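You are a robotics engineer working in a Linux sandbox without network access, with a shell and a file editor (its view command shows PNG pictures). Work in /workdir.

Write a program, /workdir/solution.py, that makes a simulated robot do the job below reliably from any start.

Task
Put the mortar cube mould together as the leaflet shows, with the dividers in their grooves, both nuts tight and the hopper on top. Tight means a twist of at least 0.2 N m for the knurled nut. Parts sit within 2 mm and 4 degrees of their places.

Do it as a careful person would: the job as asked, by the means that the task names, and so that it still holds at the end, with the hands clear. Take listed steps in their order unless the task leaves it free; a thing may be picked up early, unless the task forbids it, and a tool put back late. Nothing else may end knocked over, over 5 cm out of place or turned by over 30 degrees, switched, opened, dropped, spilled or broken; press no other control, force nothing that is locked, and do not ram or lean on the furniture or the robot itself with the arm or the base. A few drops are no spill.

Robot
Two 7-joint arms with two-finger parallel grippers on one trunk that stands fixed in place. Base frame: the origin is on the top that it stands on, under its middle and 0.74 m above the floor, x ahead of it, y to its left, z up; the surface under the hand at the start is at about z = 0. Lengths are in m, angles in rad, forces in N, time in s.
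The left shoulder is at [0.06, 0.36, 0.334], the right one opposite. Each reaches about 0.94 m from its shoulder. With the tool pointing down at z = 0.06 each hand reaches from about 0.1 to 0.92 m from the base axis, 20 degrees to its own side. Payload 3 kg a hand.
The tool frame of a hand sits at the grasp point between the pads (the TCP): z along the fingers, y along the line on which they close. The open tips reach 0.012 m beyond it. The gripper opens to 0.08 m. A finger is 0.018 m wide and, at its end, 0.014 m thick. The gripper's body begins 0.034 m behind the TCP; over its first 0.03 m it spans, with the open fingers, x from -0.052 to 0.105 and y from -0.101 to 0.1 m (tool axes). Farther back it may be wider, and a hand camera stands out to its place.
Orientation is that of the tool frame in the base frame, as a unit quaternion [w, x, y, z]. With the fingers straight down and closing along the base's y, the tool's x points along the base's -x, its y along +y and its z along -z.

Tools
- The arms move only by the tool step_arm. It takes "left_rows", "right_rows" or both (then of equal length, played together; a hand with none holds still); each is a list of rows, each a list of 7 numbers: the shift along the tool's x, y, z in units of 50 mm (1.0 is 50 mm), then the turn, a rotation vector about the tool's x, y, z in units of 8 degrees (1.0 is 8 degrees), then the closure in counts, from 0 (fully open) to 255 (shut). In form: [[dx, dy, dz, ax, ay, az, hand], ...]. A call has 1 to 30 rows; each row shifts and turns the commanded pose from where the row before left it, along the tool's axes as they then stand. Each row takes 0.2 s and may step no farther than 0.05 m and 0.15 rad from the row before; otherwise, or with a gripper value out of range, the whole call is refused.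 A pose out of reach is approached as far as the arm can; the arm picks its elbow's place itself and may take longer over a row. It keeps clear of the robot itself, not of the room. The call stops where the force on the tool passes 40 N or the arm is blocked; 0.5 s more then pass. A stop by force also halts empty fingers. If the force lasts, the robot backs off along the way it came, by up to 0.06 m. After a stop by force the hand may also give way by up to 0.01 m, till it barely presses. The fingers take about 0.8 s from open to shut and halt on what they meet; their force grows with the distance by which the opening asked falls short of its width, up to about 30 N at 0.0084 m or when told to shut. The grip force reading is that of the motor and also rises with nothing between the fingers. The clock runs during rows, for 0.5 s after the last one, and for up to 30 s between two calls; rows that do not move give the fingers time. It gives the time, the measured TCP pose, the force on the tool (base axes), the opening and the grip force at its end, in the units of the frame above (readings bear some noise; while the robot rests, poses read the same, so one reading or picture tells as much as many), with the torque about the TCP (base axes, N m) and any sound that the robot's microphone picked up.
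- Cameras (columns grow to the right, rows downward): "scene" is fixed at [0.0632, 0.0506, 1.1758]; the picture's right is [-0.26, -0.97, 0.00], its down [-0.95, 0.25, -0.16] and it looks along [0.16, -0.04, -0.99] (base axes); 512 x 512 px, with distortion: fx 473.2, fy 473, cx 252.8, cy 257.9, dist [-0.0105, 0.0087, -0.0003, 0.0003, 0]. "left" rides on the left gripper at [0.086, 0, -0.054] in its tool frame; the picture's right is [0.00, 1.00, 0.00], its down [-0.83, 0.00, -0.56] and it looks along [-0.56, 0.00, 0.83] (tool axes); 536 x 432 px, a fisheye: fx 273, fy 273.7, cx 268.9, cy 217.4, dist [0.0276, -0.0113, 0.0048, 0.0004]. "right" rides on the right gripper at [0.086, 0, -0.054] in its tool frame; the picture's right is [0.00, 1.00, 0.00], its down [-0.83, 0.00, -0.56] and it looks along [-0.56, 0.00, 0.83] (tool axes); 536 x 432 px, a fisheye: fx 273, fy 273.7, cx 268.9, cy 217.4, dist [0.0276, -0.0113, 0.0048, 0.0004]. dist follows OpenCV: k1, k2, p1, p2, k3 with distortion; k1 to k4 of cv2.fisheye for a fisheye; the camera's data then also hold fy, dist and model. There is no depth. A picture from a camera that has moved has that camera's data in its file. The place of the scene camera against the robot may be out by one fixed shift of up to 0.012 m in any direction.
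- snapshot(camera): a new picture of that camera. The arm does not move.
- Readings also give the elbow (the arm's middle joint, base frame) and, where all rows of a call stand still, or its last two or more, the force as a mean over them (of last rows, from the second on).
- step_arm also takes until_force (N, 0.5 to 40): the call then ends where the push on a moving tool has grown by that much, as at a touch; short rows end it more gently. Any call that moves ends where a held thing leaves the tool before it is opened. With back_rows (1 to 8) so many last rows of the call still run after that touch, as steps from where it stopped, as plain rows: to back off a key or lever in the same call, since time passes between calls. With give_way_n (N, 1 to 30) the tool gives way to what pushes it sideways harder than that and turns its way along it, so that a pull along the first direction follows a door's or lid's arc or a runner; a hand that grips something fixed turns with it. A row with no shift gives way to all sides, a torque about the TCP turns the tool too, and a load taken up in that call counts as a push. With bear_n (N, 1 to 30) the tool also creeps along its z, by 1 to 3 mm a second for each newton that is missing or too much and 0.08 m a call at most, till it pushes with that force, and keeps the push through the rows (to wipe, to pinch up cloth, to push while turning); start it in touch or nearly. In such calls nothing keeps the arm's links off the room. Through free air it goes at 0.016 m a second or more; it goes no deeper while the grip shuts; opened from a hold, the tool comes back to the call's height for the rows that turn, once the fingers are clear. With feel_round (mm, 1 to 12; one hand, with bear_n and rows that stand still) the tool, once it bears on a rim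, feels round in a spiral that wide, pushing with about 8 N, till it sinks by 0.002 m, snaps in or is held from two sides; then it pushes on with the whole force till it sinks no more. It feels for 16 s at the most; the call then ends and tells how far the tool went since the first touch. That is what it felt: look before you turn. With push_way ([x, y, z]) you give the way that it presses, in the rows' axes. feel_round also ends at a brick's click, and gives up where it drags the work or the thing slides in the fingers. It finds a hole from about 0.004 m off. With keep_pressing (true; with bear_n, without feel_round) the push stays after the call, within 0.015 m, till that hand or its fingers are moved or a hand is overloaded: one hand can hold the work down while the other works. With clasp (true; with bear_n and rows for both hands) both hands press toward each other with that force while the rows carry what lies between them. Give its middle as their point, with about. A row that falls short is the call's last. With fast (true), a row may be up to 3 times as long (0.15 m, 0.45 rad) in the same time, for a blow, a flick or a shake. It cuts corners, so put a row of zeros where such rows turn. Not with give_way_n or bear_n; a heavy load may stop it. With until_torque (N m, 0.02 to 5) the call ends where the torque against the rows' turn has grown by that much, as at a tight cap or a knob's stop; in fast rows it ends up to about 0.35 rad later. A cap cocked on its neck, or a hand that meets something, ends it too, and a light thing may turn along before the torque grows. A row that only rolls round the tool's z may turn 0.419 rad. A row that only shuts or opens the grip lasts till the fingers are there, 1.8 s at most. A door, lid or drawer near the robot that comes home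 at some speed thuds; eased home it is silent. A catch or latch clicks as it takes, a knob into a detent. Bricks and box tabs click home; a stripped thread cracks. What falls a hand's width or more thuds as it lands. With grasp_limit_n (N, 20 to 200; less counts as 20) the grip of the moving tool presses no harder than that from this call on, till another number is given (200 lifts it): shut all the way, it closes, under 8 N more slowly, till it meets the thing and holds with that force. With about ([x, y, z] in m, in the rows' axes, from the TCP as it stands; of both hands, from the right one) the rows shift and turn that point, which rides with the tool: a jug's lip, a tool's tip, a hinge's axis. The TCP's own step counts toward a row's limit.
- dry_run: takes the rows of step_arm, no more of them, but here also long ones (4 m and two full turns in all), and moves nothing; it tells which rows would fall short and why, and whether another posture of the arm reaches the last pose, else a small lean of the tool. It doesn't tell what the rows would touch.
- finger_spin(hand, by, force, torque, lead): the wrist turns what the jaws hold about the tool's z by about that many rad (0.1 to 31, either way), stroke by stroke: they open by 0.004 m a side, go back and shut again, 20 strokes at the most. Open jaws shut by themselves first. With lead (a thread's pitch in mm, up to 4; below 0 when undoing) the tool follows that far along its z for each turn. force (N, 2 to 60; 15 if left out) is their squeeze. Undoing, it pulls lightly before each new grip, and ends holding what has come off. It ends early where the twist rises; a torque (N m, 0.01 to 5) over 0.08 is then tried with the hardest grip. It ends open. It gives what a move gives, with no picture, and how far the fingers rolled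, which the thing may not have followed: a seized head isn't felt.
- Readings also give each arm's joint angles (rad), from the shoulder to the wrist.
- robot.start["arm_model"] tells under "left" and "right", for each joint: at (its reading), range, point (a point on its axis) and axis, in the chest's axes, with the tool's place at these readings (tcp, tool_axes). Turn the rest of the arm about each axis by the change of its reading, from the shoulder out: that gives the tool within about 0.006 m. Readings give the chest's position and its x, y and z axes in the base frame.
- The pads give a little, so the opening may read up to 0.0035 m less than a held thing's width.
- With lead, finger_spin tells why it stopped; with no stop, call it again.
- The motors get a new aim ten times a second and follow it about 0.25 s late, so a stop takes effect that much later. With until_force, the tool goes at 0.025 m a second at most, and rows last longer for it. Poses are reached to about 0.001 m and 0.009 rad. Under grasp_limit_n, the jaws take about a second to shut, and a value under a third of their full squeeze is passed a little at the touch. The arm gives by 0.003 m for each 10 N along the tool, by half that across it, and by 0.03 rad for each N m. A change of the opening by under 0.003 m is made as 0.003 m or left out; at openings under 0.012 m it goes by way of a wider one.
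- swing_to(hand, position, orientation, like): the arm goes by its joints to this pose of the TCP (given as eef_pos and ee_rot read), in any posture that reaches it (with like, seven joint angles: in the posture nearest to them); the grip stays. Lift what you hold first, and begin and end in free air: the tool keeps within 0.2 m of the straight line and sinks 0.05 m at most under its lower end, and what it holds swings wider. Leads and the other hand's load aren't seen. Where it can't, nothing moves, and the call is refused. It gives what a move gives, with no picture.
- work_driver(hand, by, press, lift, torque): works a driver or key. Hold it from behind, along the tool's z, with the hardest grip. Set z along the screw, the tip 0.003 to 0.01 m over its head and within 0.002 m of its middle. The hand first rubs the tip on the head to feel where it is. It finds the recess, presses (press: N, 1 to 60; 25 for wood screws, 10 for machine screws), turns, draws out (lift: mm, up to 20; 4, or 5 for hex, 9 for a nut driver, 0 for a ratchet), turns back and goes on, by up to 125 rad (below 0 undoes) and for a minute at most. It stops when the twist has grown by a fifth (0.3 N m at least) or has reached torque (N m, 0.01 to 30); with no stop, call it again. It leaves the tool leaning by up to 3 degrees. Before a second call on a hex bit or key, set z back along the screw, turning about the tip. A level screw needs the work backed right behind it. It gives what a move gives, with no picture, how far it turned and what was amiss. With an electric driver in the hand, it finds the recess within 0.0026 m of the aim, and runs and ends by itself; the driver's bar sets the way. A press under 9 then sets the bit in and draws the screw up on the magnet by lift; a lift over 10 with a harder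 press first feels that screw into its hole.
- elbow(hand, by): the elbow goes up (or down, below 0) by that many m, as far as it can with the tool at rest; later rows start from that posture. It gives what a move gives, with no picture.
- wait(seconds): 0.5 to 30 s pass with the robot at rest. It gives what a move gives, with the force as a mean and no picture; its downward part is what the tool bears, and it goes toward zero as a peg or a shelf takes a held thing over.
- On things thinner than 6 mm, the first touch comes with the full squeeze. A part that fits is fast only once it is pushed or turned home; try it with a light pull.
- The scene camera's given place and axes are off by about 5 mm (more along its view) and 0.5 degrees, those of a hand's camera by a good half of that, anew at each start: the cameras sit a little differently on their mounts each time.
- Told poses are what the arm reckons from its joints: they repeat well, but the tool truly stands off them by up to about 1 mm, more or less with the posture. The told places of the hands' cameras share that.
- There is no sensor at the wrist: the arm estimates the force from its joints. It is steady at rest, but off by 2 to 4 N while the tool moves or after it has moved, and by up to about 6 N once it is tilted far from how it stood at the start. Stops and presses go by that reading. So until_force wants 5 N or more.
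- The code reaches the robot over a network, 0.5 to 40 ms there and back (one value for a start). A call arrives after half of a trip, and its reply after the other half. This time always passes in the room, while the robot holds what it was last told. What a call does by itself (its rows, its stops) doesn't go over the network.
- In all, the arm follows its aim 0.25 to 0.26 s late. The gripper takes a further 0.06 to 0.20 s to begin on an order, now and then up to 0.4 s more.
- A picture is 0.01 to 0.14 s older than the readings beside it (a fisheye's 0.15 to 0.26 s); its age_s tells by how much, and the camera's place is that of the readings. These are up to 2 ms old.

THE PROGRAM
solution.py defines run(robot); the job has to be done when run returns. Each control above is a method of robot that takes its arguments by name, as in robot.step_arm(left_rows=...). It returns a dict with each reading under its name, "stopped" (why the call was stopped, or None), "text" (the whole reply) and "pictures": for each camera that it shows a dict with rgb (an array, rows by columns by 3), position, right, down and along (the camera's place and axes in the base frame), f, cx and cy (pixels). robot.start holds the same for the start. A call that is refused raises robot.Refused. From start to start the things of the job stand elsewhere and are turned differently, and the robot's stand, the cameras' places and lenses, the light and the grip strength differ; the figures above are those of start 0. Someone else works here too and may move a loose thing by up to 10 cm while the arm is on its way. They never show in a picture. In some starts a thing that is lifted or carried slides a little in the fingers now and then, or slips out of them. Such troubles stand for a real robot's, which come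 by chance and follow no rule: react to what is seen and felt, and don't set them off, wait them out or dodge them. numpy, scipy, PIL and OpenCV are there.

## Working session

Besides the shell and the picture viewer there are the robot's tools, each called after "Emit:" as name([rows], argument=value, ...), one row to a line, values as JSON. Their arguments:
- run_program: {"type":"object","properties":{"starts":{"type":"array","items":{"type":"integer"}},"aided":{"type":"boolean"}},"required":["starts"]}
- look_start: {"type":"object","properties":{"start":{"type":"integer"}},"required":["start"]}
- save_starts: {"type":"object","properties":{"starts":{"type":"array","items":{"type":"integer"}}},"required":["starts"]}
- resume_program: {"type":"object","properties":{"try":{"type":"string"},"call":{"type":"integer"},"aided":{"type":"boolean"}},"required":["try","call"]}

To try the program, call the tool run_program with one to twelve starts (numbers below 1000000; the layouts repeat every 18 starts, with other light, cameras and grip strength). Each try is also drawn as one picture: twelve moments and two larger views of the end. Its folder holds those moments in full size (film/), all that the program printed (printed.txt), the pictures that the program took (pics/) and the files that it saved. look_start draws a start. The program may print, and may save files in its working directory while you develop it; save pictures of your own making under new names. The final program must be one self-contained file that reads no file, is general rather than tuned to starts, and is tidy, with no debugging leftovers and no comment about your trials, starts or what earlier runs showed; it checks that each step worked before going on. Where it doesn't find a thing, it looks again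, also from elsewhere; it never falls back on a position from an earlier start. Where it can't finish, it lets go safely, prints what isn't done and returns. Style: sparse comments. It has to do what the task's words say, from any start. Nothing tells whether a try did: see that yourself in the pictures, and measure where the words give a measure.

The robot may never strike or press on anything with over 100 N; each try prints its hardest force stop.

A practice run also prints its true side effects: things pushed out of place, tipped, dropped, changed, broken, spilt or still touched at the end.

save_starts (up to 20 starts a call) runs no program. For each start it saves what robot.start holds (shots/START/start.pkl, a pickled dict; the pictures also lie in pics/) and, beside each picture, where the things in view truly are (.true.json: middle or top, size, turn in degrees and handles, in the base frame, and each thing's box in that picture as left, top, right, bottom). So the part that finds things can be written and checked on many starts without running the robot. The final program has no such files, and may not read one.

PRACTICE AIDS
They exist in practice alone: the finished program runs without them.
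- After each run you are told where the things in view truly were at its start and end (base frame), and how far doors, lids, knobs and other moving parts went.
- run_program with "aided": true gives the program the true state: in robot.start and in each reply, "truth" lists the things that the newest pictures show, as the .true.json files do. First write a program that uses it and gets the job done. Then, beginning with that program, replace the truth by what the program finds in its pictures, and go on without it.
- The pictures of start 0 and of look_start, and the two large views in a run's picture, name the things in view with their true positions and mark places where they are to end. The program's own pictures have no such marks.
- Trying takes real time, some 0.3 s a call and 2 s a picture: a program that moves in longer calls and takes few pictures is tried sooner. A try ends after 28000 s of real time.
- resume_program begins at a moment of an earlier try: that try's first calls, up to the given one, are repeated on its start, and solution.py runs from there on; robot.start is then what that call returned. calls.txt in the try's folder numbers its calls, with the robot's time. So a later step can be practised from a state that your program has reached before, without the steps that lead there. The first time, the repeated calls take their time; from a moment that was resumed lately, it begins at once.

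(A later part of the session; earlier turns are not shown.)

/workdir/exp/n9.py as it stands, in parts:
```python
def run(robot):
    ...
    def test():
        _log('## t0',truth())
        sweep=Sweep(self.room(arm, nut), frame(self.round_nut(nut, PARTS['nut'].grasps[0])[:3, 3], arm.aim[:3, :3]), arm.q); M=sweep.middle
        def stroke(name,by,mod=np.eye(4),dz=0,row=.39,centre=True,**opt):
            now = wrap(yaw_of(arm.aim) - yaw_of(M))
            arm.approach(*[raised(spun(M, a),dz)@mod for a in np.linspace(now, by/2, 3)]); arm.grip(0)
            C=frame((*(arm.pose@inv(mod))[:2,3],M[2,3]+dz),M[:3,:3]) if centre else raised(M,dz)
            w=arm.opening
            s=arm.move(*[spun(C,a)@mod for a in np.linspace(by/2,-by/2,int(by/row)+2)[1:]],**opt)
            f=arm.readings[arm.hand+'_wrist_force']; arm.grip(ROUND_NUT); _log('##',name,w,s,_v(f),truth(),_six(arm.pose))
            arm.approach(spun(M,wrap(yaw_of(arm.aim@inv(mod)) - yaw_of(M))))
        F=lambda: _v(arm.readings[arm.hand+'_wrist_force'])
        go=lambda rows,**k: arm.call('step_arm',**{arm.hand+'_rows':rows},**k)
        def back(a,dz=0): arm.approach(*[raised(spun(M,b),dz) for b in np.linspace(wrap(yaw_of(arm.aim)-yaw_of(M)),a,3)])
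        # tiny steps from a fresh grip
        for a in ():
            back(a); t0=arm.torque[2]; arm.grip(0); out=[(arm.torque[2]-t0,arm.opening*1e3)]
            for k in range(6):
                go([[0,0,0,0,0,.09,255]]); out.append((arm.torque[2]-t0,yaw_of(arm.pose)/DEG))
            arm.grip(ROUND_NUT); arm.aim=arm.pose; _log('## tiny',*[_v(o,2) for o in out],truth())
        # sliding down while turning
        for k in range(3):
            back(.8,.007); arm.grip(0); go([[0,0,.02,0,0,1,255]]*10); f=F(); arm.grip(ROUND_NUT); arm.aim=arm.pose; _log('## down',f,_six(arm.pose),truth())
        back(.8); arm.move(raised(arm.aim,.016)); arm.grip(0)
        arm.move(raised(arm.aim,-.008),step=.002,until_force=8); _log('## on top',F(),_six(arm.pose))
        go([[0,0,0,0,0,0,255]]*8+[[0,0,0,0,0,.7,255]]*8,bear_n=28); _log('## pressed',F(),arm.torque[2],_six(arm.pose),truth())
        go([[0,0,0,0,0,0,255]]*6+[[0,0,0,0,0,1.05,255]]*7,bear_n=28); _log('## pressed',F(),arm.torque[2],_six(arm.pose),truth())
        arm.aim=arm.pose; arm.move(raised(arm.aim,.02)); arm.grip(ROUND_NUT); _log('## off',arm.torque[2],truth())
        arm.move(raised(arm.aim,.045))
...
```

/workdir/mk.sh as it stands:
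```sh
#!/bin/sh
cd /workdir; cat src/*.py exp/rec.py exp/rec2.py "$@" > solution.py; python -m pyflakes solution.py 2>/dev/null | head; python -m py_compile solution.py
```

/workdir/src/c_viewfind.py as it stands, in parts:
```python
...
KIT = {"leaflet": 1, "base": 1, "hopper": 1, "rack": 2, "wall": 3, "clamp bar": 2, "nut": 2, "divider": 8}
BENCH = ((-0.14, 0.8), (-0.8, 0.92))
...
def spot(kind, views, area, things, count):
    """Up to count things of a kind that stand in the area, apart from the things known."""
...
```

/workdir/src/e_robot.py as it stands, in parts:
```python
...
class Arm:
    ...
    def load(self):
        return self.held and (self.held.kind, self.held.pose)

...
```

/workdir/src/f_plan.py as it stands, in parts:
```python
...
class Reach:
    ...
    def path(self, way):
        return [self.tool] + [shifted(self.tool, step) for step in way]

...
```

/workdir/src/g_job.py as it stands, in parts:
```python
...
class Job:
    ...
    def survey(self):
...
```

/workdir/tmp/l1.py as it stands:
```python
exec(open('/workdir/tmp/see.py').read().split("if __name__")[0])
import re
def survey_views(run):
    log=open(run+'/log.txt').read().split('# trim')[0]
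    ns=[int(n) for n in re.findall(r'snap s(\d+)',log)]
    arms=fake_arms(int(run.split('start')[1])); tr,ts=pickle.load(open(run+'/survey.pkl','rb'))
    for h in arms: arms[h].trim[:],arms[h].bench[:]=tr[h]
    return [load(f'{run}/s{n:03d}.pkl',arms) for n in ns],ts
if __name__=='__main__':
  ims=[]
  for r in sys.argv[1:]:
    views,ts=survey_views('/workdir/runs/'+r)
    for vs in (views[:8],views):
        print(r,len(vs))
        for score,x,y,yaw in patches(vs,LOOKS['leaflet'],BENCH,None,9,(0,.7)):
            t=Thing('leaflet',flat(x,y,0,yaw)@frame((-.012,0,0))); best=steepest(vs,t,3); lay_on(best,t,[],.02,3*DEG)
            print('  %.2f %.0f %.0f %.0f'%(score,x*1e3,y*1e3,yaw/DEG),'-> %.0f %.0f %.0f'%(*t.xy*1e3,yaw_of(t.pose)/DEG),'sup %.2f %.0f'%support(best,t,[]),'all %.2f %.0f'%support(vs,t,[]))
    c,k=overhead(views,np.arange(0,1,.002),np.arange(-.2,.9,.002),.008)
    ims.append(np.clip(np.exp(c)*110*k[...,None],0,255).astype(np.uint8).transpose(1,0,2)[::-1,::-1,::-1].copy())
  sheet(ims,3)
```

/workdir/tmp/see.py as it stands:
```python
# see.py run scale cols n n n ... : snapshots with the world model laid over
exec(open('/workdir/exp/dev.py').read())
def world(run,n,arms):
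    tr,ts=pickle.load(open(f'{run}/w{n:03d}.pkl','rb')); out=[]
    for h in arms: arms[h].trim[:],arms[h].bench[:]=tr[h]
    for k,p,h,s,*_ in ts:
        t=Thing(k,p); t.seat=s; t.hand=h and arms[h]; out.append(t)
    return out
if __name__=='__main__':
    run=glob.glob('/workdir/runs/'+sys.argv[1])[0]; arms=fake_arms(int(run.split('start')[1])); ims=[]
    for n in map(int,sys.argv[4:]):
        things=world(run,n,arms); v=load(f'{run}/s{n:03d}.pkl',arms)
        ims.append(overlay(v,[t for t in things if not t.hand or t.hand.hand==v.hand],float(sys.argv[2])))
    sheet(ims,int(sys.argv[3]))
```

```bash
cd /workdir && grep "^c" runs/030_start66/log.txt | cut -c1-300; sed -i 's/        for k in range(3):$/        for k in range(0):/' exp/n9.py && ./mk.sh exp/n9.py
```

```text
c2 1234s step_arm r n=17 until_force=10 p=[384.7 322.3 90.2] F=[-0.2 -0.2 -0.5] Tz=0.07 w=0.0425
c3 1235s step_arm r n=1  p=[384.7 322.2 90.2] F=[-0.8 -2.0 -0.2] Tz=0.08 w=0.026
c4 1237s step_arm r n=10  p=[385.3 324.1 88.5] F=[1.0 -0.9 9.6] Tz=0.3 w=0.0255
c5 1238s step_arm r n=1  p=[385.2 324.2 88.4] F=[0.1 -0.5 -2.0] Tz=0.03 w=0.0415
c7 1241s step_arm r n=11 until_force=10 p=[384.4 319.5 82.0] F=[-0.5 -0.4 -0.1] Tz=0.05 w=0.0415
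```

Emit:
resume_program(try="025_start66", call=938, aided=true)

```text
start 66: the program ran to its end; ended at 1246 s after 13 calls; force stops 1, the hardest at 44 N; side effects: none; picture: runs/031_start66/film.png
truly, at the start (base frame, m): mould base middle [0.391, 0.224, 0.038], turned -86.0 degrees; mould middle wall middle [0.25, 0.217, 0.02], turned 89.0 degrees; mould side wall middle [0.171, 0.563, 0.02], turned 134.0 degrees; mould side wall middle [0.221, -0.16, 0.02], turned 98.0 degrees; mould divider middle [0.37, 0.508, 0.026], turned -97.0 degrees; mould divider middle [0.365, 0.47, 0.026], turned -97.0 degrees; mould divider middle [0.36, 0.433, 0.026], turned -97.0 degrees; mould divider middle [0.355, 0.395, 0.026], turned -97.0 degrees; clamp bar middle [0.129, 0.222, 0.009], turned -86.0 degrees; mould divider middle [0.313, 0.023, 0.026], turned -86.0 degrees; mould divider middle [0.316, -0.015, 0.026], turned -86.0 degrees; mould divider middle [0.319, -0.053, 0.026], turned -86.0 degrees; mould divider middle [0.322, -0.091, 0.026], turned -86.0 degrees; clamp bar middle [0.523, 0.518, 0.009], turned -143.0 degrees; filling hopper middle [0.508, -0.116, 0.02], turned -170.0 degrees; knurled nut middle [0.448, 0.418, 0.009], turned -78.0 degrees
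truly, at the end (base frame, m): mould base middle [0.391, 0.224, 0.038], turned -87.0 degrees; mould middle wall middle [0.391, 0.224, 0.035], turned -86.0 degrees; mould side wall middle [0.337, 0.22, 0.035], turned -86.0 degrees; mould side wall middle [0.445, 0.227, 0.035], turned 94.0 degrees; mould divider middle [0.369, 0.15, 0.035], turned 94.0 degrees; mould divider middle [0.366, 0.198, 0.035], turned -87.0 degrees; mould divider middle [0.362, 0.246, 0.035], turned -86.0 degrees; mould divider middle [0.359, 0.294, 0.035], turned -86.0 degrees; clamp bar middle [0.385, 0.322, 0.056], turned -86.0 degrees; mould divider middle [0.423, 0.154, 0.035], turned -87.0 degrees; mould divider middle [0.42, 0.201, 0.035], turned -86.0 degrees; mould divider middle [0.414, 0.298, 0.035], turned -86.0 degrees; mould divider middle [0.416, 0.249, 0.035], turned -87.0 degrees; clamp bar middle [0.397, 0.126, 0.056], turned -87.0 degrees; filling hopper middle [0.508, -0.116, 0.02], turned -170.0 degrees; knurled nut middle [0.385, 0.322, 0.074], turned -150.0 degrees
```

```bash
cd /workdir; grep "^c\|##\|!!\|finger_spin" runs/031_start66/log.txt | cut -c1-360
```

```text
## t0 [0.385, 0.322, 0.074] yaw -143.0 turned 2172
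c2 1234s step_arm r n=17 until_force=10 p=[384.4 322.4 82.6] F=[-0.6 -0.8 -0.9] Tz=0.05 w=0.0425
c3 1234s step_arm r n=1  p=[384.0 321.6 99.3] F=[-0.9 1.2 -0.5] Tz=-0.09 w=0.0425
c4 1236s step_arm r n=1  p=[384.0 321.7 99.4] F=[-0.8 0.9 -0.2] Tz=-0.04 w=0.0
c5 1237s step_arm r n=4 until_force=8 p=[384.7 322.0 94.5] F=[-0.4 0.4 0.4] Tz=-0.02 w=0.0 | stopped in row 4 (right hand): touch
## on top [-0.4 0.4 0.4] [384.7 322.0 94.5][-176.6 33.8 -0.2]
c6 1241s step_arm r n=16 bear_n=28 p=[389.2 321.5 94.4] F=[3.2 -13.3 27.5] Tz=0.43 w=0.0
## pressed [3.2 -13.3 27.5] 0.43 [389.2 321.5 94.4][-151.0 97.6 -0.0] [0.385, 0.322, 0.073] yaw -149.0 turned 2178
c8 1243s step_arm r n=13 bear_n=28 p=[390.8 320.3 94.4] F=[0.0 -0.5 -0.7] Tz=-0.03 w=0.0 | stopped in row 10 (right hand): the force on the tool passed its limit at 44 N (the readings are from after the stop); the commanded pose is now the measured one
## pressed [0.0 -0.5 -0.7] -0.03 [390.8 320.3 94.4][127.8 -126.7 0.2] [0.385, 0.322, 0.074] yaw -150.0 turned 2179
c10 1244s step_arm r n=1  p=[390.9 319.6 113.4] F=[0.1 -0.5 -1.6] Tz=-0.03 w=0.0
c11 1245s step_arm r n=1  p=[390.9 320.0 114.6] F=[0.1 -0.6 -1.6] Tz=0.05 w=0.0425
## off 0.05 [0.385, 0.322, 0.074] yaw -150.0 turned 2179
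c13 1246s step_arm r n=2  p=[391.2 320.1 158.9] F=[-0.5 -0.5 -1.8] Tz=0.08 w=0.0425
## c13 end
```

```bash
cd /workdir && export OMP_NUM_THREADS=1
cat > tmp/l3.py <<'E'
exec(open('/workdir/tmp/l1.py').read().split("if __name__=='__main__':\n  ims")[0])
runs=sorted(glob.glob('/workdir/runs/*/survey.pkl'),key=lambda f:(int(f.split('start')[1].split('/')[0])%18,f))
k=int(sys.argv[1])
for f in runs[k::2]:
    r=os.path.dirname(f); n=int(r.split('start')[1])
    views,ts=survey_views(r); ref=pickle.load(open(f'/workdir/tmp/lay{n%18}.pkl','rb'))[1]
    line='%2d %s'%(n%18,r.split('/')[-1])
    for vs in (views[:8],views):
        things=[]
        for kind in KIT: things+=spot(kind,vs,BENCH,things,KIT[kind])
        bad=[(t.kind,int(d*1e3)) for t in things for d in [min(np.linalg.norm(t.xy-p[:2,3]) for kk,p,*_ in ref if t.kind in kk)] if d>(.016 if t.kind=='leaflet' else .004)]
        line+=' | %d %s'%(len(things),bad or '')
    print(line,flush=True)
E
(python tmp/l3.py 0 > tmp/l2a.txt 2>&1 &) ; python tmp/l3.py 1 > tmp/l2b.txt 2>&1; sleep 15; sort -n tmp/l2a.txt tmp/l2b.txt | grep -v "| 20  | 20 $"; cat tmp/l2a.txt tmp/l2b.txt | wc -l
```

```text
 6 016_start42 | 20 [('base', 4), ('divider', 5)] | 20 
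 6 021_start42 | 20 [('base', 5)] | 20 
 7 016_start43 | 20 [('wall', 7)] | 20 [('wall', 6)]
 7 021_start43 | 20 [('wall', 7)] | 20 [('wall', 6)]
13 022_start13 | 20 [('leaflet', 16)] | 20 
16 023_start70 | 20 [('wall', 8)] | 20 [('wall', 8)]
60
```

```bash
cd /workdir && ./mk.sh && cp -r src tmp/src_032
```

```text
(no output)
```

Emit:
run_program(starts=[94,24,35,28,51,30,55,41,25,56,44,27])

```text
start 94: the program ran to its end; ended at 1400 s after 899 calls; force stops 1, the hardest at 40 N; side effects: none; picture: runs/032_start94/film.png
truly, at the start (base frame, m): mould base middle [0.302, 0.294, 0.038], turned 150.0 degrees; mould middle wall middle [0.057, 0.136, 0.02], turned 103.0 degrees; mould side wall middle [0.044, 0.618, 0.02], turned 121.0 degrees; mould side wall middle [0.199, -0.141, 0.02], turned -152.0 degrees; mould divider middle [0.19, 0.567, 0.026], turned -84.0 degrees; mould divider middle [0.194, 0.529, 0.026], turned -84.0 degrees; mould divider middle [0.198, 0.492, 0.026], turned -84.0 degrees; mould divider middle [0.202, 0.454, 0.026], turned -84.0 degrees; clamp bar middle [0.268, 0.642, 0.009], turned 12.0 degrees; mould divider middle [0.291, 0.076, 0.026], turned -80.0 degrees; mould divider middle [0.297, 0.039, 0.026], turned -80.0 degrees; mould divider middle [0.304, 0.001, 0.026], turned -80.0 degrees; mould divider middle [0.311, -0.036, 0.026], turned -80.0 degrees; clamp bar middle [0.319, 0.507, 0.009], turned -104.0 degrees; filling hopper middle [0.537, 0.007, 0.02], turned 86.0 degrees; knurled nut middle [0.181, 0.703, 0.009], turned -95.0 degrees
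truly, at the end (base frame, m): mould base middle [0.313, 0.267, 0.038], turned 136.0 degrees; mould middle wall middle [0.313, 0.266, 0.035], turned 136.0 degrees; mould side wall middle [0.276, 0.228, 0.035], turned -44.0 degrees; mould side wall middle [0.351, 0.306, 0.035], turned 136.0 degrees; mould divider middle [0.384, 0.236, 0.035], turned -44.0 degrees; mould divider middle [0.35, 0.27, 0.035], turned -44.0 degrees; mould divider middle [0.315, 0.303, 0.035], turned -44.0 degrees; mould divider middle [0.28, 0.337, 0.035], turned -44.0 degrees; clamp bar middle [0.384, 0.199, 0.056], turned 136.0 degrees; mould divider middle [0.312, 0.231, 0.035], turned 135.0 degrees; mould divider middle [0.242, 0.297, 0.035], turned -44.0 degrees; mould divider middle [0.277, 0.264, 0.035], turned 136.0 degrees; mould divider middle [0.346, 0.197, 0.035], turned -45.0 degrees; clamp bar middle [0.242, 0.334, 0.056], turned -44.0 degrees; filling hopper middle [0.313, 0.267, 0.068], turned 136.0 degrees; knurled nut middle [0.384, 0.199, 0.074], turned 49.0 degrees
The mould is put together.

start 24: the program ran to its end; ended at 1617 s after 1105 calls; force stops 0; side effects: none; picture: runs/032_start24/film.png
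truly, at the start (base frame, m): mould base middle [0.328, 0.091, 0.038], turned -101.0 degrees; mould middle wall middle [0.163, 0.009, 0.02], turned -93.0 degrees; mould side wall middle [0.007, 0.188, 0.02], turned -49.0 degrees; mould side wall middle [0.252, -0.173, 0.02], turned 94.0 degrees; mould divider middle [0.233, 0.416, 0.026], turned -90.0 degrees; mould divider middle [0.234, 0.378, 0.026], turned -90.0 degrees; mould divider middle [0.234, 0.34, 0.026], turned -90.0 degrees; mould divider middle [0.234, 0.302, 0.026], turned -90.0 degrees; clamp bar middle [0.353, 0.307, 0.009], turned -119.0 degrees; mould divider middle [0.101, -0.007, 0.026], turned -94.0 degrees; mould divider middle [0.098, -0.045, 0.026], turned -94.0 degrees; mould divider middle [0.094, -0.12, 0.026], turned -94.0 degrees; clamp bar middle [0.459, 0.477, 0.009], turned 141.0 degrees; filling hopper middle [0.42, -0.262, 0.02], turned -4.0 degrees; knurled nut middle [0.349, 0.425, 0.009], turned 110.0 degrees; knurled nut middle [0.489, 0.351, 0.009], turned 165.0 degrees
truly, at the end (base frame, m): mould base middle [0.327, 0.091, 0.038], turned -101.0 degrees; mould middle wall middle [0.327, 0.091, 0.035], turned 79.0 degrees; mould side wall middle [0.274, 0.101, 0.035], turned -101.0 degrees; mould side wall middle [0.381, 0.081, 0.035], turned 79.0 degrees; mould divider middle [0.287, 0.025, 0.035], turned -100.0 degrees; mould divider middle [0.296, 0.073, 0.035], turned 79.0 degrees; mould divider middle [0.305, 0.119, 0.035], turned 79.0 degrees; mould divider middle [0.314, 0.167, 0.035], turned 79.0 degrees; clamp bar middle [0.346, 0.187, 0.056], turned -101.0 degrees; mould divider middle [0.358, 0.109, 0.035], turned -100.0 degrees; mould divider middle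 [0.367, 0.157, 0.035], turned -100.0 degrees; mould divider middle [0.342, 0.015, 0.035], turned -101.0 degrees; mould divider middle [0.35, 0.062, 0.035], turned -100.0 degrees; clamp bar middle [0.31, -0.006, 0.056], turned -101.0 degrees; filling hopper middle [0.328, 0.091, 0.068], turned -101.0 degrees; knurled nut middle [0.345, 0.188, 0.074], turned 11.0 degrees
The mould is put together.

start 35: the program ran to its end; ended at 1127 s after 789 calls; force stops 0; side effects: none; picture: runs/032_start35/film.png
truly, at the start (base frame, m): mould base middle [0.409, -0.161, 0.038], turned -79.0 degrees; mould middle wall middle [0.143, -0.061, 0.02], turned -50.0 degrees; mould side wall middle [0.181, 0.191, 0.02], turned -161.0 degrees; mould side wall middle [0.311, -0.486, 0.02], turned -47.0 degrees; mould divider middle [0.35, 0.138, 0.026], turned -92.0 degrees; mould divider middle [0.349, 0.1, 0.026], turned -92.0 degrees; mould divider middle [0.348, 0.062, 0.026], turned -92.0 degrees; mould divider middle [0.347, 0.024, 0.026], turned -92.0 degrees; clamp bar middle [0.227, -0.272, 0.009], turned 89.0 degrees; mould divider middle [0.41, -0.362, 0.026], turned -77.0 degrees; mould divider middle [0.418, -0.399, 0.026], turned -77.0 degrees; mould divider middle [0.426, -0.436, 0.026], turned -77.0 degrees; mould divider middle [0.435, -0.473, 0.026], turned -77.0 degrees; clamp bar middle [0.538, 0.134, 0.009], turned -97.0 degrees; filling hopper middle [0.542, -0.414, 0.02], turned 102.0 degrees; knurled nut middle [0.217, -0.198, 0.009], turned 34.0 degrees
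truly, at the end (base frame, m): mould base middle [0.409, -0.161, 0.038], turned -79.0 degrees; mould middle wall middle [0.41, -0.161, 0.035], turned 101.0 degrees; mould side wall middle [0.356, -0.171, 0.035], turned -79.0 degrees; mould side wall middle [0.462, -0.151, 0.035], turned 101.0 degrees; mould divider middle [0.449, -0.227, 0.035], turned -79.0 degrees; mould divider middle [0.397, -0.237, 0.035], turned 100.0 degrees; mould divider middle [0.422, -0.086, 0.035], turned 101.0 degrees; mould divider middle [0.432, -0.133, 0.035], turned 101.0 degrees; clamp bar middle [0.427, -0.258, 0.056], turned -79.0 degrees; mould divider middle [0.388, -0.19, 0.035], turned 101.0 degrees; mould divider middle [0.379, -0.143, 0.035], turned -79.0 degrees; mould divider middle [0.369, -0.096, 0.035], turned -79.0 degrees; mould divider middle [0.44, -0.18, 0.035], turned -79.0 degrees; clamp bar middle [0.391, -0.065, 0.056], turned -79.0 degrees; filling hopper middle [0.41, -0.161, 0.068], turned 101.0 degrees; knurled nut middle [0.391, -0.065, 0.074], turned 157.0 degrees
The mould is put together.

start 28: the program ran to its end; ended at 1321 s after 854 calls; force stops 0; side effects: none; picture: runs/032_start28/film.png
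truly, at the start (base frame, m): mould base middle [0.427, 0.004, 0.038], turned -94.0 degrees; mould middle wall middle [0.157, -0.08, 0.02], turned 90.0 degrees; mould side wall middle [0.234, 0.243, 0.02], turned -84.0 degrees; mould side wall middle [0.259, -0.129, 0.02], turned -89.0 degrees; mould divider middle [0.315, 0.284, 0.026], turned -74.0 degrees; mould divider middle [0.325, 0.247, 0.026], turned -74.0 degrees; mould divider middle [0.335, 0.211, 0.026], turned -74.0 degrees; mould divider middle [0.346, 0.174, 0.026], turned -74.0 degrees; clamp bar middle [0.352, 0.393, 0.009], turned -99.0 degrees; mould divider middle [0.326, -0.175, 0.026], turned -85.0 degrees; mould divider middle [0.33, -0.213, 0.026], turned -85.0 degrees; mould divider middle [0.333, -0.251, 0.026], turned -85.0 degrees; mould divider middle [0.336, -0.289, 0.026], turned -85.0 degrees; clamp bar middle [-0.002, 0.22, 0.009], turned -89.0 degrees; filling hopper middle [0.484, -0.265, 0.02], turned -88.0 degrees; knurled nut middle [0.143, 0.193, 0.009], turned 13.0 degrees
truly, at the end (base frame, m): mould base middle [0.427, 0.004, 0.038], turned -94.0 degrees; mould middle wall middle [0.427, 0.004, 0.035], turned 86.0 degrees; mould side wall middle [0.481, 0.001, 0.035], turned 86.0 degrees; mould side wall middle [0.373, 0.008, 0.035], turned -94.0 degrees; mould divider middle [0.396, -0.066, 0.035], turned 86.0 degrees; mould divider middle [0.405, 0.078, 0.035], turned 86.0 degrees; mould divider middle [0.459, 0.075, 0.035], turned -94.0 degrees; mould divider middle [0.449, -0.069, 0.035], turned 86.0 degrees; clamp bar middle [0.421, -0.094, 0.056], turned -94.0 degrees; mould divider middle [0.401, 0.03, 0.035], turned -93.0 degrees; mould divider middle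 [0.398, -0.018, 0.035], turned -94.0 degrees; mould divider middle [0.452, -0.021, 0.035], turned 86.0 degrees; mould divider middle [0.456, 0.027, 0.035], turned 86.0 degrees; clamp bar middle [0.434, 0.103, 0.056], turned -94.0 degrees; filling hopper middle [0.428, 0.005, 0.068], turned -94.0 degrees; knurled nut middle [0.42, -0.093, 0.074], turned 8.0 degrees
The mould is put together.

start 51: the program ran to its end; ended at 1399 s after 954 calls; force stops 0; side effects: none; picture: runs/032_start51/film.png
truly, at the start (base frame, m): mould base middle [0.425, 0.218, 0.038], turned -103.0 degrees; mould middle wall middle [0.273, 0.277, 0.02], turned -92.0 degrees; mould side wall middle [0.138, 0.494, 0.02], turned -32.0 degrees; mould side wall middle [0.157, 0.091, 0.02], turned -124.0 degrees; mould divider middle [0.302, 0.544, 0.026], turned -83.0 degrees; mould divider middle [0.307, 0.507, 0.026], turned -83.0 degrees; mould divider middle [0.311, 0.469, 0.026], turned -83.0 degrees; mould divider middle [0.316, 0.431, 0.026], turned -83.0 degrees; clamp bar middle [0.432, 0.455, 0.009], turned -80.0 degrees; mould divider middle [0.28, 0.029, 0.026], turned -83.0 degrees; mould divider middle [0.285, -0.009, 0.026], turned -83.0 degrees; mould divider middle [0.29, -0.047, 0.026], turned -83.0 degrees; mould divider middle [0.295, -0.084, 0.026], turned -83.0 degrees; clamp bar middle [0.466, 0.545, 0.009], turned 87.0 degrees; filling hopper middle [0.449, -0.059, 0.02], turned -70.0 degrees; knurled nut middle [0.173, 0.244, 0.009], turned 165.0 degrees
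truly, at the end (base frame, m): mould base middle [0.425, 0.218, 0.038], turned -103.0 degrees; mould middle wall middle [0.425, 0.219, 0.035], turned 77.0 degrees; mould side wall middle [0.372, 0.231, 0.035], turned -103.0 degrees; mould side wall middle [0.478, 0.206, 0.035], turned 77.0 degrees; mould divider middle [0.383, 0.154, 0.035], turned 77.0 degrees; mould divider middle [0.393, 0.202, 0.035], turned -103.0 degrees; mould divider middle [0.405, 0.248, 0.035], turned -103.0 degrees; mould divider middle [0.416, 0.295, 0.035], turned -103.0 degrees; clamp bar middle [0.448, 0.314, 0.056], turned -103.0 degrees; mould divider middle [0.435, 0.142, 0.035], turned -103.0 degrees; mould divider middle [0.457, 0.236, 0.035], turned -103.0 degrees; mould divider middle [0.468, 0.283, 0.035], turned 77.0 degrees; mould divider middle [0.446, 0.189, 0.035], turned 77.0 degrees; clamp bar middle [0.402, 0.123, 0.056], turned 77.0 degrees; filling hopper middle [0.425, 0.219, 0.068], turned 77.0 degrees; knurled nut middle [0.447, 0.314, 0.074], turned -161.0 degrees
The mould is put together.

start 30: the program ran to its end; ended at 1092 s after 749 calls; force stops 0; side effects: none; picture: runs/032_start30/film.png
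truly, at the start (base frame, m): mould base middle [0.391, 0.224, 0.038], turned -86.0 degrees; mould middle wall middle [0.25, 0.217, 0.02], turned 89.0 degrees; mould side wall middle [0.171, 0.563, 0.02], turned 134.0 degrees; mould side wall middle [0.221, -0.16, 0.02], turned 98.0 degrees; mould divider middle [0.37, 0.508, 0.026], turned -97.0 degrees; mould divider middle [0.365, 0.47, 0.026], turned -97.0 degrees; mould divider middle [0.36, 0.433, 0.026], turned -97.0 degrees; mould divider middle [0.355, 0.395, 0.026], turned -97.0 degrees; clamp bar middle [0.129, 0.222, 0.009], turned -86.0 degrees; mould divider middle [0.313, 0.023, 0.026], turned -86.0 degrees; mould divider middle [0.316, -0.015, 0.026], turned -86.0 degrees; mould divider middle [0.319, -0.053, 0.026], turned -86.0 degrees; mould divider middle [0.322, -0.091, 0.026], turned -86.0 degrees; clamp bar middle [0.523, 0.518, 0.009], turned -143.0 degrees; filling hopper middle [0.508, -0.116, 0.02], turned -170.0 degrees; knurled nut middle [0.448, 0.418, 0.009], turned -78.0 degrees
truly, at the end (base frame, m): mould base middle [0.391, 0.224, 0.038], turned -86.0 degrees; mould middle wall middle [0.391, 0.225, 0.035], turned -86.0 degrees; mould side wall middle [0.337, 0.221, 0.035], turned -86.0 degrees; mould side wall middle [0.445, 0.228, 0.035], turned 94.0 degrees; mould divider middle [0.369, 0.151, 0.035], turned -86.0 degrees; mould divider middle [0.366, 0.199, 0.035], turned -86.0 degrees; mould divider middle [0.363, 0.247, 0.035], turned -86.0 degrees; mould divider middle [0.36, 0.295, 0.035], turned -87.0 degrees; clamp bar middle [0.386, 0.323, 0.056], turned 94.0 degrees; mould divider middle [0.423, 0.154, 0.035], turned -87.0 degrees; mould divider middle [0.417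, 0.25, 0.035], turned -87.0 degrees; mould divider middle [0.414, 0.298, 0.035], turned 93.0 degrees; mould divider middle [0.42, 0.202, 0.035], turned -87.0 degrees; clamp bar middle [0.398, 0.126, 0.056], turned 94.0 degrees; filling hopper middle [0.392, 0.226, 0.068], turned 94.0 degrees; knurled nut middle [0.385, 0.322, 0.074], turned -144.0 degrees
The mould is put together.

start 55: the program ran to its end; ended at 1099 s after 739 calls; force stops 0; side effects: none; picture: runs/032_start55/film.png
truly, at the start (base frame, m): mould base middle [0.348, 0.003, 0.038], turned 95.0 degrees; mould middle wall middle [0.139, -0.023, 0.02], turned -94.0 degrees; mould side wall middle [0.253, 0.341, 0.02], turned -97.0 degrees; mould side wall middle [0.144, -0.184, 0.02], turned 6.0 degrees; mould divider middle [0.315, 0.297, 0.026], turned -93.0 degrees; mould divider middle [0.313, 0.259, 0.026], turned -93.0 degrees; mould divider middle [0.31, 0.221, 0.026], turned -93.0 degrees; mould divider middle [0.308, 0.183, 0.026], turned -93.0 degrees; clamp bar middle [0.421, 0.412, 0.009], turned -170.0 degrees; mould divider middle [0.304, -0.227, 0.026], turned -92.0 degrees; mould divider middle [0.303, -0.265, 0.026], turned -92.0 degrees; mould divider middle [0.302, -0.303, 0.026], turned -92.0 degrees; mould divider middle [0.301, -0.341, 0.026], turned -92.0 degrees; clamp bar middle [0.181, 0.232, 0.009], turned -170.0 degrees; filling hopper middle [0.471, -0.388, 0.02], turned -149.0 degrees; knurled nut middle [0.474, -0.035, 0.009], turned -171.0 degrees
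truly, at the end (base frame, m): mould base middle [0.348, 0.003, 0.038], turned 95.0 degrees; mould middle wall middle [0.348, 0.003, 0.035], turned -85.0 degrees; mould side wall middle [0.402, 0.008, 0.035], turned 95.0 degrees; mould side wall middle [0.294, -0.001, 0.035], turned -85.0 degrees; mould divider middle [0.377, -0.018, 0.035], turned -85.0 degrees; mould divider middle [0.314, 0.072, 0.035], turned -85.0 degrees; mould divider middle [0.319, 0.025, 0.035], turned -85.0 degrees; mould divider middle [0.323, -0.023, 0.035], turned 95.0 degrees; clamp bar middle [0.357, -0.095, 0.056], turned 95.0 degrees; mould divider middle [0.327, -0.071, 0.035], turned -85.0 degrees; mould divider middle [0.368, 0.077, 0.035], turned 95.0 degrees; mould divider middle [0.373, 0.029, 0.035], turned 95.0 degrees; mould divider middle [0.382, -0.066, 0.035], turned -85.0 degrees; clamp bar middle [0.339, 0.101, 0.056], turned -85.0 degrees; filling hopper middle [0.348, 0.002, 0.068], turned -85.0 degrees; knurled nut middle [0.339, 0.101, 0.074], turned 133.0 degrees
The mould is put together.

start 41: the program ran to its end; ended at 1155 s after 803 calls; force stops 0; side effects: none; picture: runs/032_start41/film.png
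truly, at the start (base frame, m): mould base middle [0.356, 0.031, 0.038], turned 101.0 degrees; mould middle wall middle [0.239, 0.007, 0.02], turned -76.0 degrees; mould side wall middle [0.138, 0.113, 0.02], turned -95.0 degrees; mould side wall middle [0.128, -0.173, 0.02], turned 105.0 degrees; mould divider middle [0.233, 0.336, 0.026], turned -76.0 degrees; mould divider middle [0.242, 0.299, 0.026], turned -76.0 degrees; mould divider middle [0.252, 0.262, 0.026], turned -76.0 degrees; mould divider middle [0.261, 0.226, 0.026], turned -76.0 degrees; clamp bar middle [0.404, 0.266, 0.009], turned -65.0 degrees; mould divider middle [0.303, -0.161, 0.026], turned -44.0 degrees; mould divider middle [0.33, -0.188, 0.026], turned -44.0 degrees; mould divider middle [0.357, -0.214, 0.026], turned -44.0 degrees; mould divider middle [0.384, -0.241, 0.026], turned -44.0 degrees; clamp bar middle [0.537, 0.385, 0.009], turned 23.0 degrees; filling hopper middle [0.526, -0.235, 0.02], turned 10.0 degrees; knurled nut middle [0.455, 0.202, 0.009], turned 76.0 degrees
truly, at the end (base frame, m): mould base middle [0.356, 0.031, 0.038], turned 101.0 degrees; mould middle wall middle [0.357, 0.03, 0.035], turned 101.0 degrees; mould side wall middle [0.409, 0.041, 0.035], turned 101.0 degrees; mould side wall middle [0.304, 0.02, 0.035], turned -79.0 degrees; mould divider middle [0.388, 0.012, 0.035], turned -79.0 degrees; mould divider middle [0.379, 0.059, 0.035], turned -78.0 degrees; mould divider middle [0.369, 0.107, 0.035], turned -79.0 degrees; mould divider middle [0.345, -0.045, 0.035], turned 101.0 degrees; clamp bar middle [0.376, -0.066, 0.056], turned 101.0 degrees; mould divider middle [0.325, 0.048, 0.035], turned -78.0 degrees; mould divider middle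 [0.316, 0.095, 0.035], turned 102.0 degrees; mould divider middle [0.397, -0.035, 0.035], turned -79.0 degrees; mould divider middle [0.335, 0.001, 0.035], turned -79.0 degrees; clamp bar middle [0.337, 0.126, 0.056], turned -79.0 degrees; filling hopper middle [0.357, 0.03, 0.068], turned -78.0 degrees; knurled nut middle [0.376, -0.065, 0.074], turned -56.0 degrees
The mould is put together.

start 25: the program ran to its end; ended at 1135 s after 773 calls; force stops 0; side effects: none; picture: runs/032_start25/film.png
truly, at the start (base frame, m): mould base middle [0.375, -0.057, 0.038], turned 114.0 degrees; mould middle wall middle [0.193, 0.007, 0.02], turned -77.0 degrees; mould side wall middle [0.079, 0.146, 0.02], turned -63.0 degrees; mould side wall middle [0.23, -0.266, 0.02], turned -80.0 degrees; mould divider middle [0.273, 0.23, 0.026], turned -90.0 degrees; mould divider middle [0.273, 0.192, 0.026], turned -90.0 degrees; mould divider middle [0.273, 0.154, 0.026], turned -90.0 degrees; mould divider middle [0.273, 0.116, 0.026], turned -90.0 degrees; clamp bar middle [0.442, 0.194, 0.009], turned 0.0 degrees; mould divider middle [0.387, -0.277, 0.026], turned -80.0 degrees; mould divider middle [0.394, -0.315, 0.026], turned -80.0 degrees; mould divider middle [0.401, -0.352, 0.026], turned -80.0 degrees; mould divider middle [0.408, -0.389, 0.026], turned -80.0 degrees; clamp bar middle [0.352, 0.285, 0.009], turned -150.0 degrees; filling hopper middle [0.543, -0.308, 0.02], turned -62.0 degrees; knurled nut middle [0.243, 0.348, 0.009], turned 175.0 degrees
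truly, at the end (base frame, m): mould base middle [0.375, -0.057, 0.038], turned 115.0 degrees; mould middle wall middle [0.374, -0.057, 0.035], turned -66.0 degrees; mould side wall middle [0.424, -0.035, 0.035], turned 115.0 degrees; mould side wall middle [0.326, -0.08, 0.035], turned -66.0 degrees; mould divider middle [0.38, -0.134, 0.035], turned 114.0 degrees; mould divider middle [0.34, -0.047, 0.035], turned -65.0 degrees; mould divider middle [0.43, -0.111, 0.035], turned -66.0 degrees; mould divider middle [0.37, 0.02, 0.035], turned -66.0 degrees; clamp bar middle [0.335, 0.031, 0.056], turned 115.0 degrees; mould divider middle [0.36, -0.09, 0.035], turned 115.0 degrees; mould divider middle [0.321, -0.003, 0.035], turned -65.0 degrees; mould divider middle [0.389, -0.024, 0.035], turned 115.0 degrees; mould divider middle [0.409, -0.068, 0.035], turned -65.0 degrees; clamp bar middle [0.416, -0.147, 0.056], turned -66.0 degrees; filling hopper middle [0.374, -0.058, 0.068], turned 115.0 degrees; knurled nut middle [0.415, -0.147, 0.074], turned 178.0 degrees
The mould is put together.

start 56: the program ran to its end; ended at 1022 s after 764 calls; force stops 0; side effects: none; picture: runs/032_start56/film.png
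truly, at the start (base frame, m): mould base middle [0.383, 0.069, 0.038], turned 73.0 degrees; mould middle wall middle [0.031, 0.155, 0.02], turned -34.0 degrees; mould side wall middle [0.179, 0.225, 0.02], turned -83.0 degrees; mould side wall middle [0.141, -0.19, 0.02], turned -85.0 degrees; mould divider middle [0.243, 0.363, 0.026], turned -91.0 degrees; mould divider middle [0.243, 0.325, 0.026], turned -91.0 degrees; mould divider middle [0.242, 0.287, 0.026], turned -91.0 degrees; mould divider middle [0.242, 0.249, 0.026], turned -91.0 degrees; clamp bar middle [0.534, 0.375, 0.009], turned 8.0 degrees; mould divider middle [0.36, -0.147, 0.026], turned -85.0 degrees; mould divider middle [0.364, -0.185, 0.026], turned -85.0 degrees; mould divider middle [0.367, -0.222, 0.026], turned -85.0 degrees; mould divider middle [0.37, -0.26, 0.026], turned -85.0 degrees; clamp bar middle [0.423, 0.329, 0.009], turned -81.0 degrees; filling hopper middle [0.483, -0.19, 0.02], turned -80.0 degrees; knurled nut middle [0.441, 0.405, 0.009], turned -43.0 degrees
truly, at the end (base frame, m): mould base middle [0.383, 0.069, 0.038], turned 73.0 degrees; mould middle wall middle [0.383, 0.069, 0.035], turned -108.0 degrees; mould side wall middle [0.331, 0.084, 0.035], turned -107.0 degrees; mould side wall middle [0.435, 0.052, 0.035], turned 73.0 degrees; mould divider middle [0.401, 0.038, 0.035], turned -107.0 degrees; mould divider middle [0.431, 0.129, 0.035], turned -107.0 degrees; mould divider middle [0.416, 0.084, 0.035], turned -107.0 degrees; mould divider middle [0.387, -0.008, 0.035], turned 73.0 degrees; clamp bar middle [0.412, 0.162, 0.056], turned 73.0 degrees; mould divider middle [0.336, 0.008, 0.035], turned 73.0 degrees; mould divider middle [0.379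, 0.145, 0.035], turned 73.0 degrees; mould divider middle [0.364, 0.1, 0.035], turned 73.0 degrees; mould divider middle [0.35, 0.054, 0.035], turned 73.0 degrees; clamp bar middle [0.354, -0.025, 0.056], turned -107.0 degrees; filling hopper middle [0.483, -0.19, 0.02], turned -80.0 degrees; knurled nut middle [0.412, 0.162, 0.074], turned 162.0 degrees
Stopped: no way to move the nut. Not done: 1 x nut to fit, 1 x hopper to fit, 1 x nut to tighten.

start 44: the program ran to its end; ended at 1257 s after 888 calls; force stops 0; side effects: none; picture: runs/032_start44/film.png
truly, at the start (base frame, m): mould base middle [0.348, 0.07, 0.038], turned 55.0 degrees; mould middle wall middle [0.18, 0.015, 0.02], turned -80.0 degrees; mould side wall middle [0.008, 0.171, 0.02], turned 176.0 degrees; mould side wall middle [0.204, -0.302, 0.02], turned 139.0 degrees; mould divider middle [0.23, 0.398, 0.026], turned -79.0 degrees; mould divider middle [0.237, 0.361, 0.026], turned -79.0 degrees; mould divider middle [0.244, 0.324, 0.026], turned -79.0 degrees; mould divider middle [0.251, 0.286, 0.026], turned -79.0 degrees; clamp bar middle [0.352, 0.246, 0.009], turned -75.0 degrees; mould divider middle [0.331, -0.117, 0.026], turned -79.0 degrees; mould divider middle [0.338, -0.154, 0.026], turned -79.0 degrees; mould divider middle [0.345, -0.192, 0.026], turned -79.0 degrees; mould divider middle [0.352, -0.229, 0.026], turned -79.0 degrees; clamp bar middle [0.414, 0.519, 0.009], turned -132.0 degrees; filling hopper middle [0.508, -0.213, 0.02], turned -169.0 degrees; knurled nut middle [0.444, 0.327, 0.009], turned -149.0 degrees
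truly, at the end (base frame, m): mould base middle [0.348, 0.07, 0.038], turned 55.0 degrees; mould middle wall middle [0.348, 0.07, 0.035], turned -125.0 degrees; mould side wall middle [0.304, 0.102, 0.035], turned -125.0 degrees; mould side wall middle [0.393, 0.04, 0.035], turned 55.0 degrees; mould divider middle [0.357, 0.035, 0.035], turned -125.0 degrees; mould divider middle [0.385, 0.075, 0.035], turned -125.0 degrees; mould divider middle [0.412, 0.113, 0.035], turned -125.0 degrees; mould divider middle [0.33, -0.004, 0.035], turned -125.0 degrees; clamp bar middle [0.405, 0.151, 0.056], turned -125.0 degrees; mould divider middle [0.284, 0.027, 0.035], turned 55.0 degrees; mould divider middle [0.312, 0.066, 0.035], turned 55.0 degrees; mould divider middle [0.367, 0.145, 0.035], turned 55.0 degrees; mould divider middle [0.34, 0.106, 0.035], turned -125.0 degrees; clamp bar middle [0.292, -0.01, 0.056], turned -125.0 degrees; filling hopper middle [0.348, 0.071, 0.068], turned 55.0 degrees; knurled nut middle [0.404, 0.151, 0.074], turned -10.0 degrees
The mould is put together.

start 27: the program ran to its end; ended at 1243 s after 908 calls; force stops 0; side effects: none; picture: runs/032_start27/film.png
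truly, at the start (base frame, m): mould base middle [0.371, -0.099, 0.038], turned -1.0 degrees; mould middle wall middle [0.175, -0.107, 0.02], turned -85.0 degrees; mould side wall middle [0.16, 0.174, 0.02], turned -91.0 degrees; mould side wall middle [0.109, -0.112, 0.02], turned 100.0 degrees; mould divider middle [0.328, 0.164, 0.026], turned -65.0 degrees; mould divider middle [0.344, 0.129, 0.026], turned -65.0 degrees; mould divider middle [0.361, 0.095, 0.026], turned -65.0 degrees; mould divider middle [0.377, 0.061, 0.026], turned -65.0 degrees; clamp bar middle [0.575, 0.248, 0.009], turned -171.0 degrees; mould divider middle [0.299, -0.284, 0.026], turned -101.0 degrees; mould divider middle [0.292, -0.322, 0.026], turned -101.0 degrees; mould divider middle [0.285, -0.359, 0.026], turned -101.0 degrees; mould divider middle [0.278, -0.396, 0.026], turned -101.0 degrees; clamp bar middle [0.471, 0.064, 0.009], turned -14.0 degrees; filling hopper middle [0.419, -0.34, 0.02], turned -92.0 degrees; knurled nut middle [0.319, 0.309, 0.009], turned -158.0 degrees
truly, at the end (base frame, m): mould base middle [0.371, -0.099, 0.038], turned -2.0 degrees; mould middle wall middle [0.372, -0.099, 0.035], turned -1.0 degrees; mould side wall middle [0.37, -0.153, 0.035], turned -2.0 degrees; mould side wall middle [0.373, -0.045, 0.035], turned 179.0 degrees; mould divider middle [0.397, -0.073, 0.035], turned -1.0 degrees; mould divider middle [0.445, -0.074, 0.035], turned -2.0 degrees; mould divider middle [0.349, -0.071, 0.035], turned 179.0 degrees; mould divider middle [0.301, -0.07, 0.035], turned -1.0 degrees; clamp bar middle [0.274, -0.097, 0.056], turned 179.0 degrees; mould divider middle [0.347, -0.125, 0.035], turned -2.0 degrees; mould divider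 middle [0.299, -0.124, 0.035], turned 179.0 degrees; mould divider middle [0.443, -0.128, 0.035], turned 179.0 degrees; mould divider middle [0.395, -0.127, 0.035], turned 178.0 degrees; clamp bar middle [0.47, -0.102, 0.056], turned 179.0 degrees; filling hopper middle [0.372, -0.099, 0.068], turned -2.0 degrees; knurled nut middle [0.469, -0.102, 0.074], turned -12.0 degrees
The mould is put together.
```

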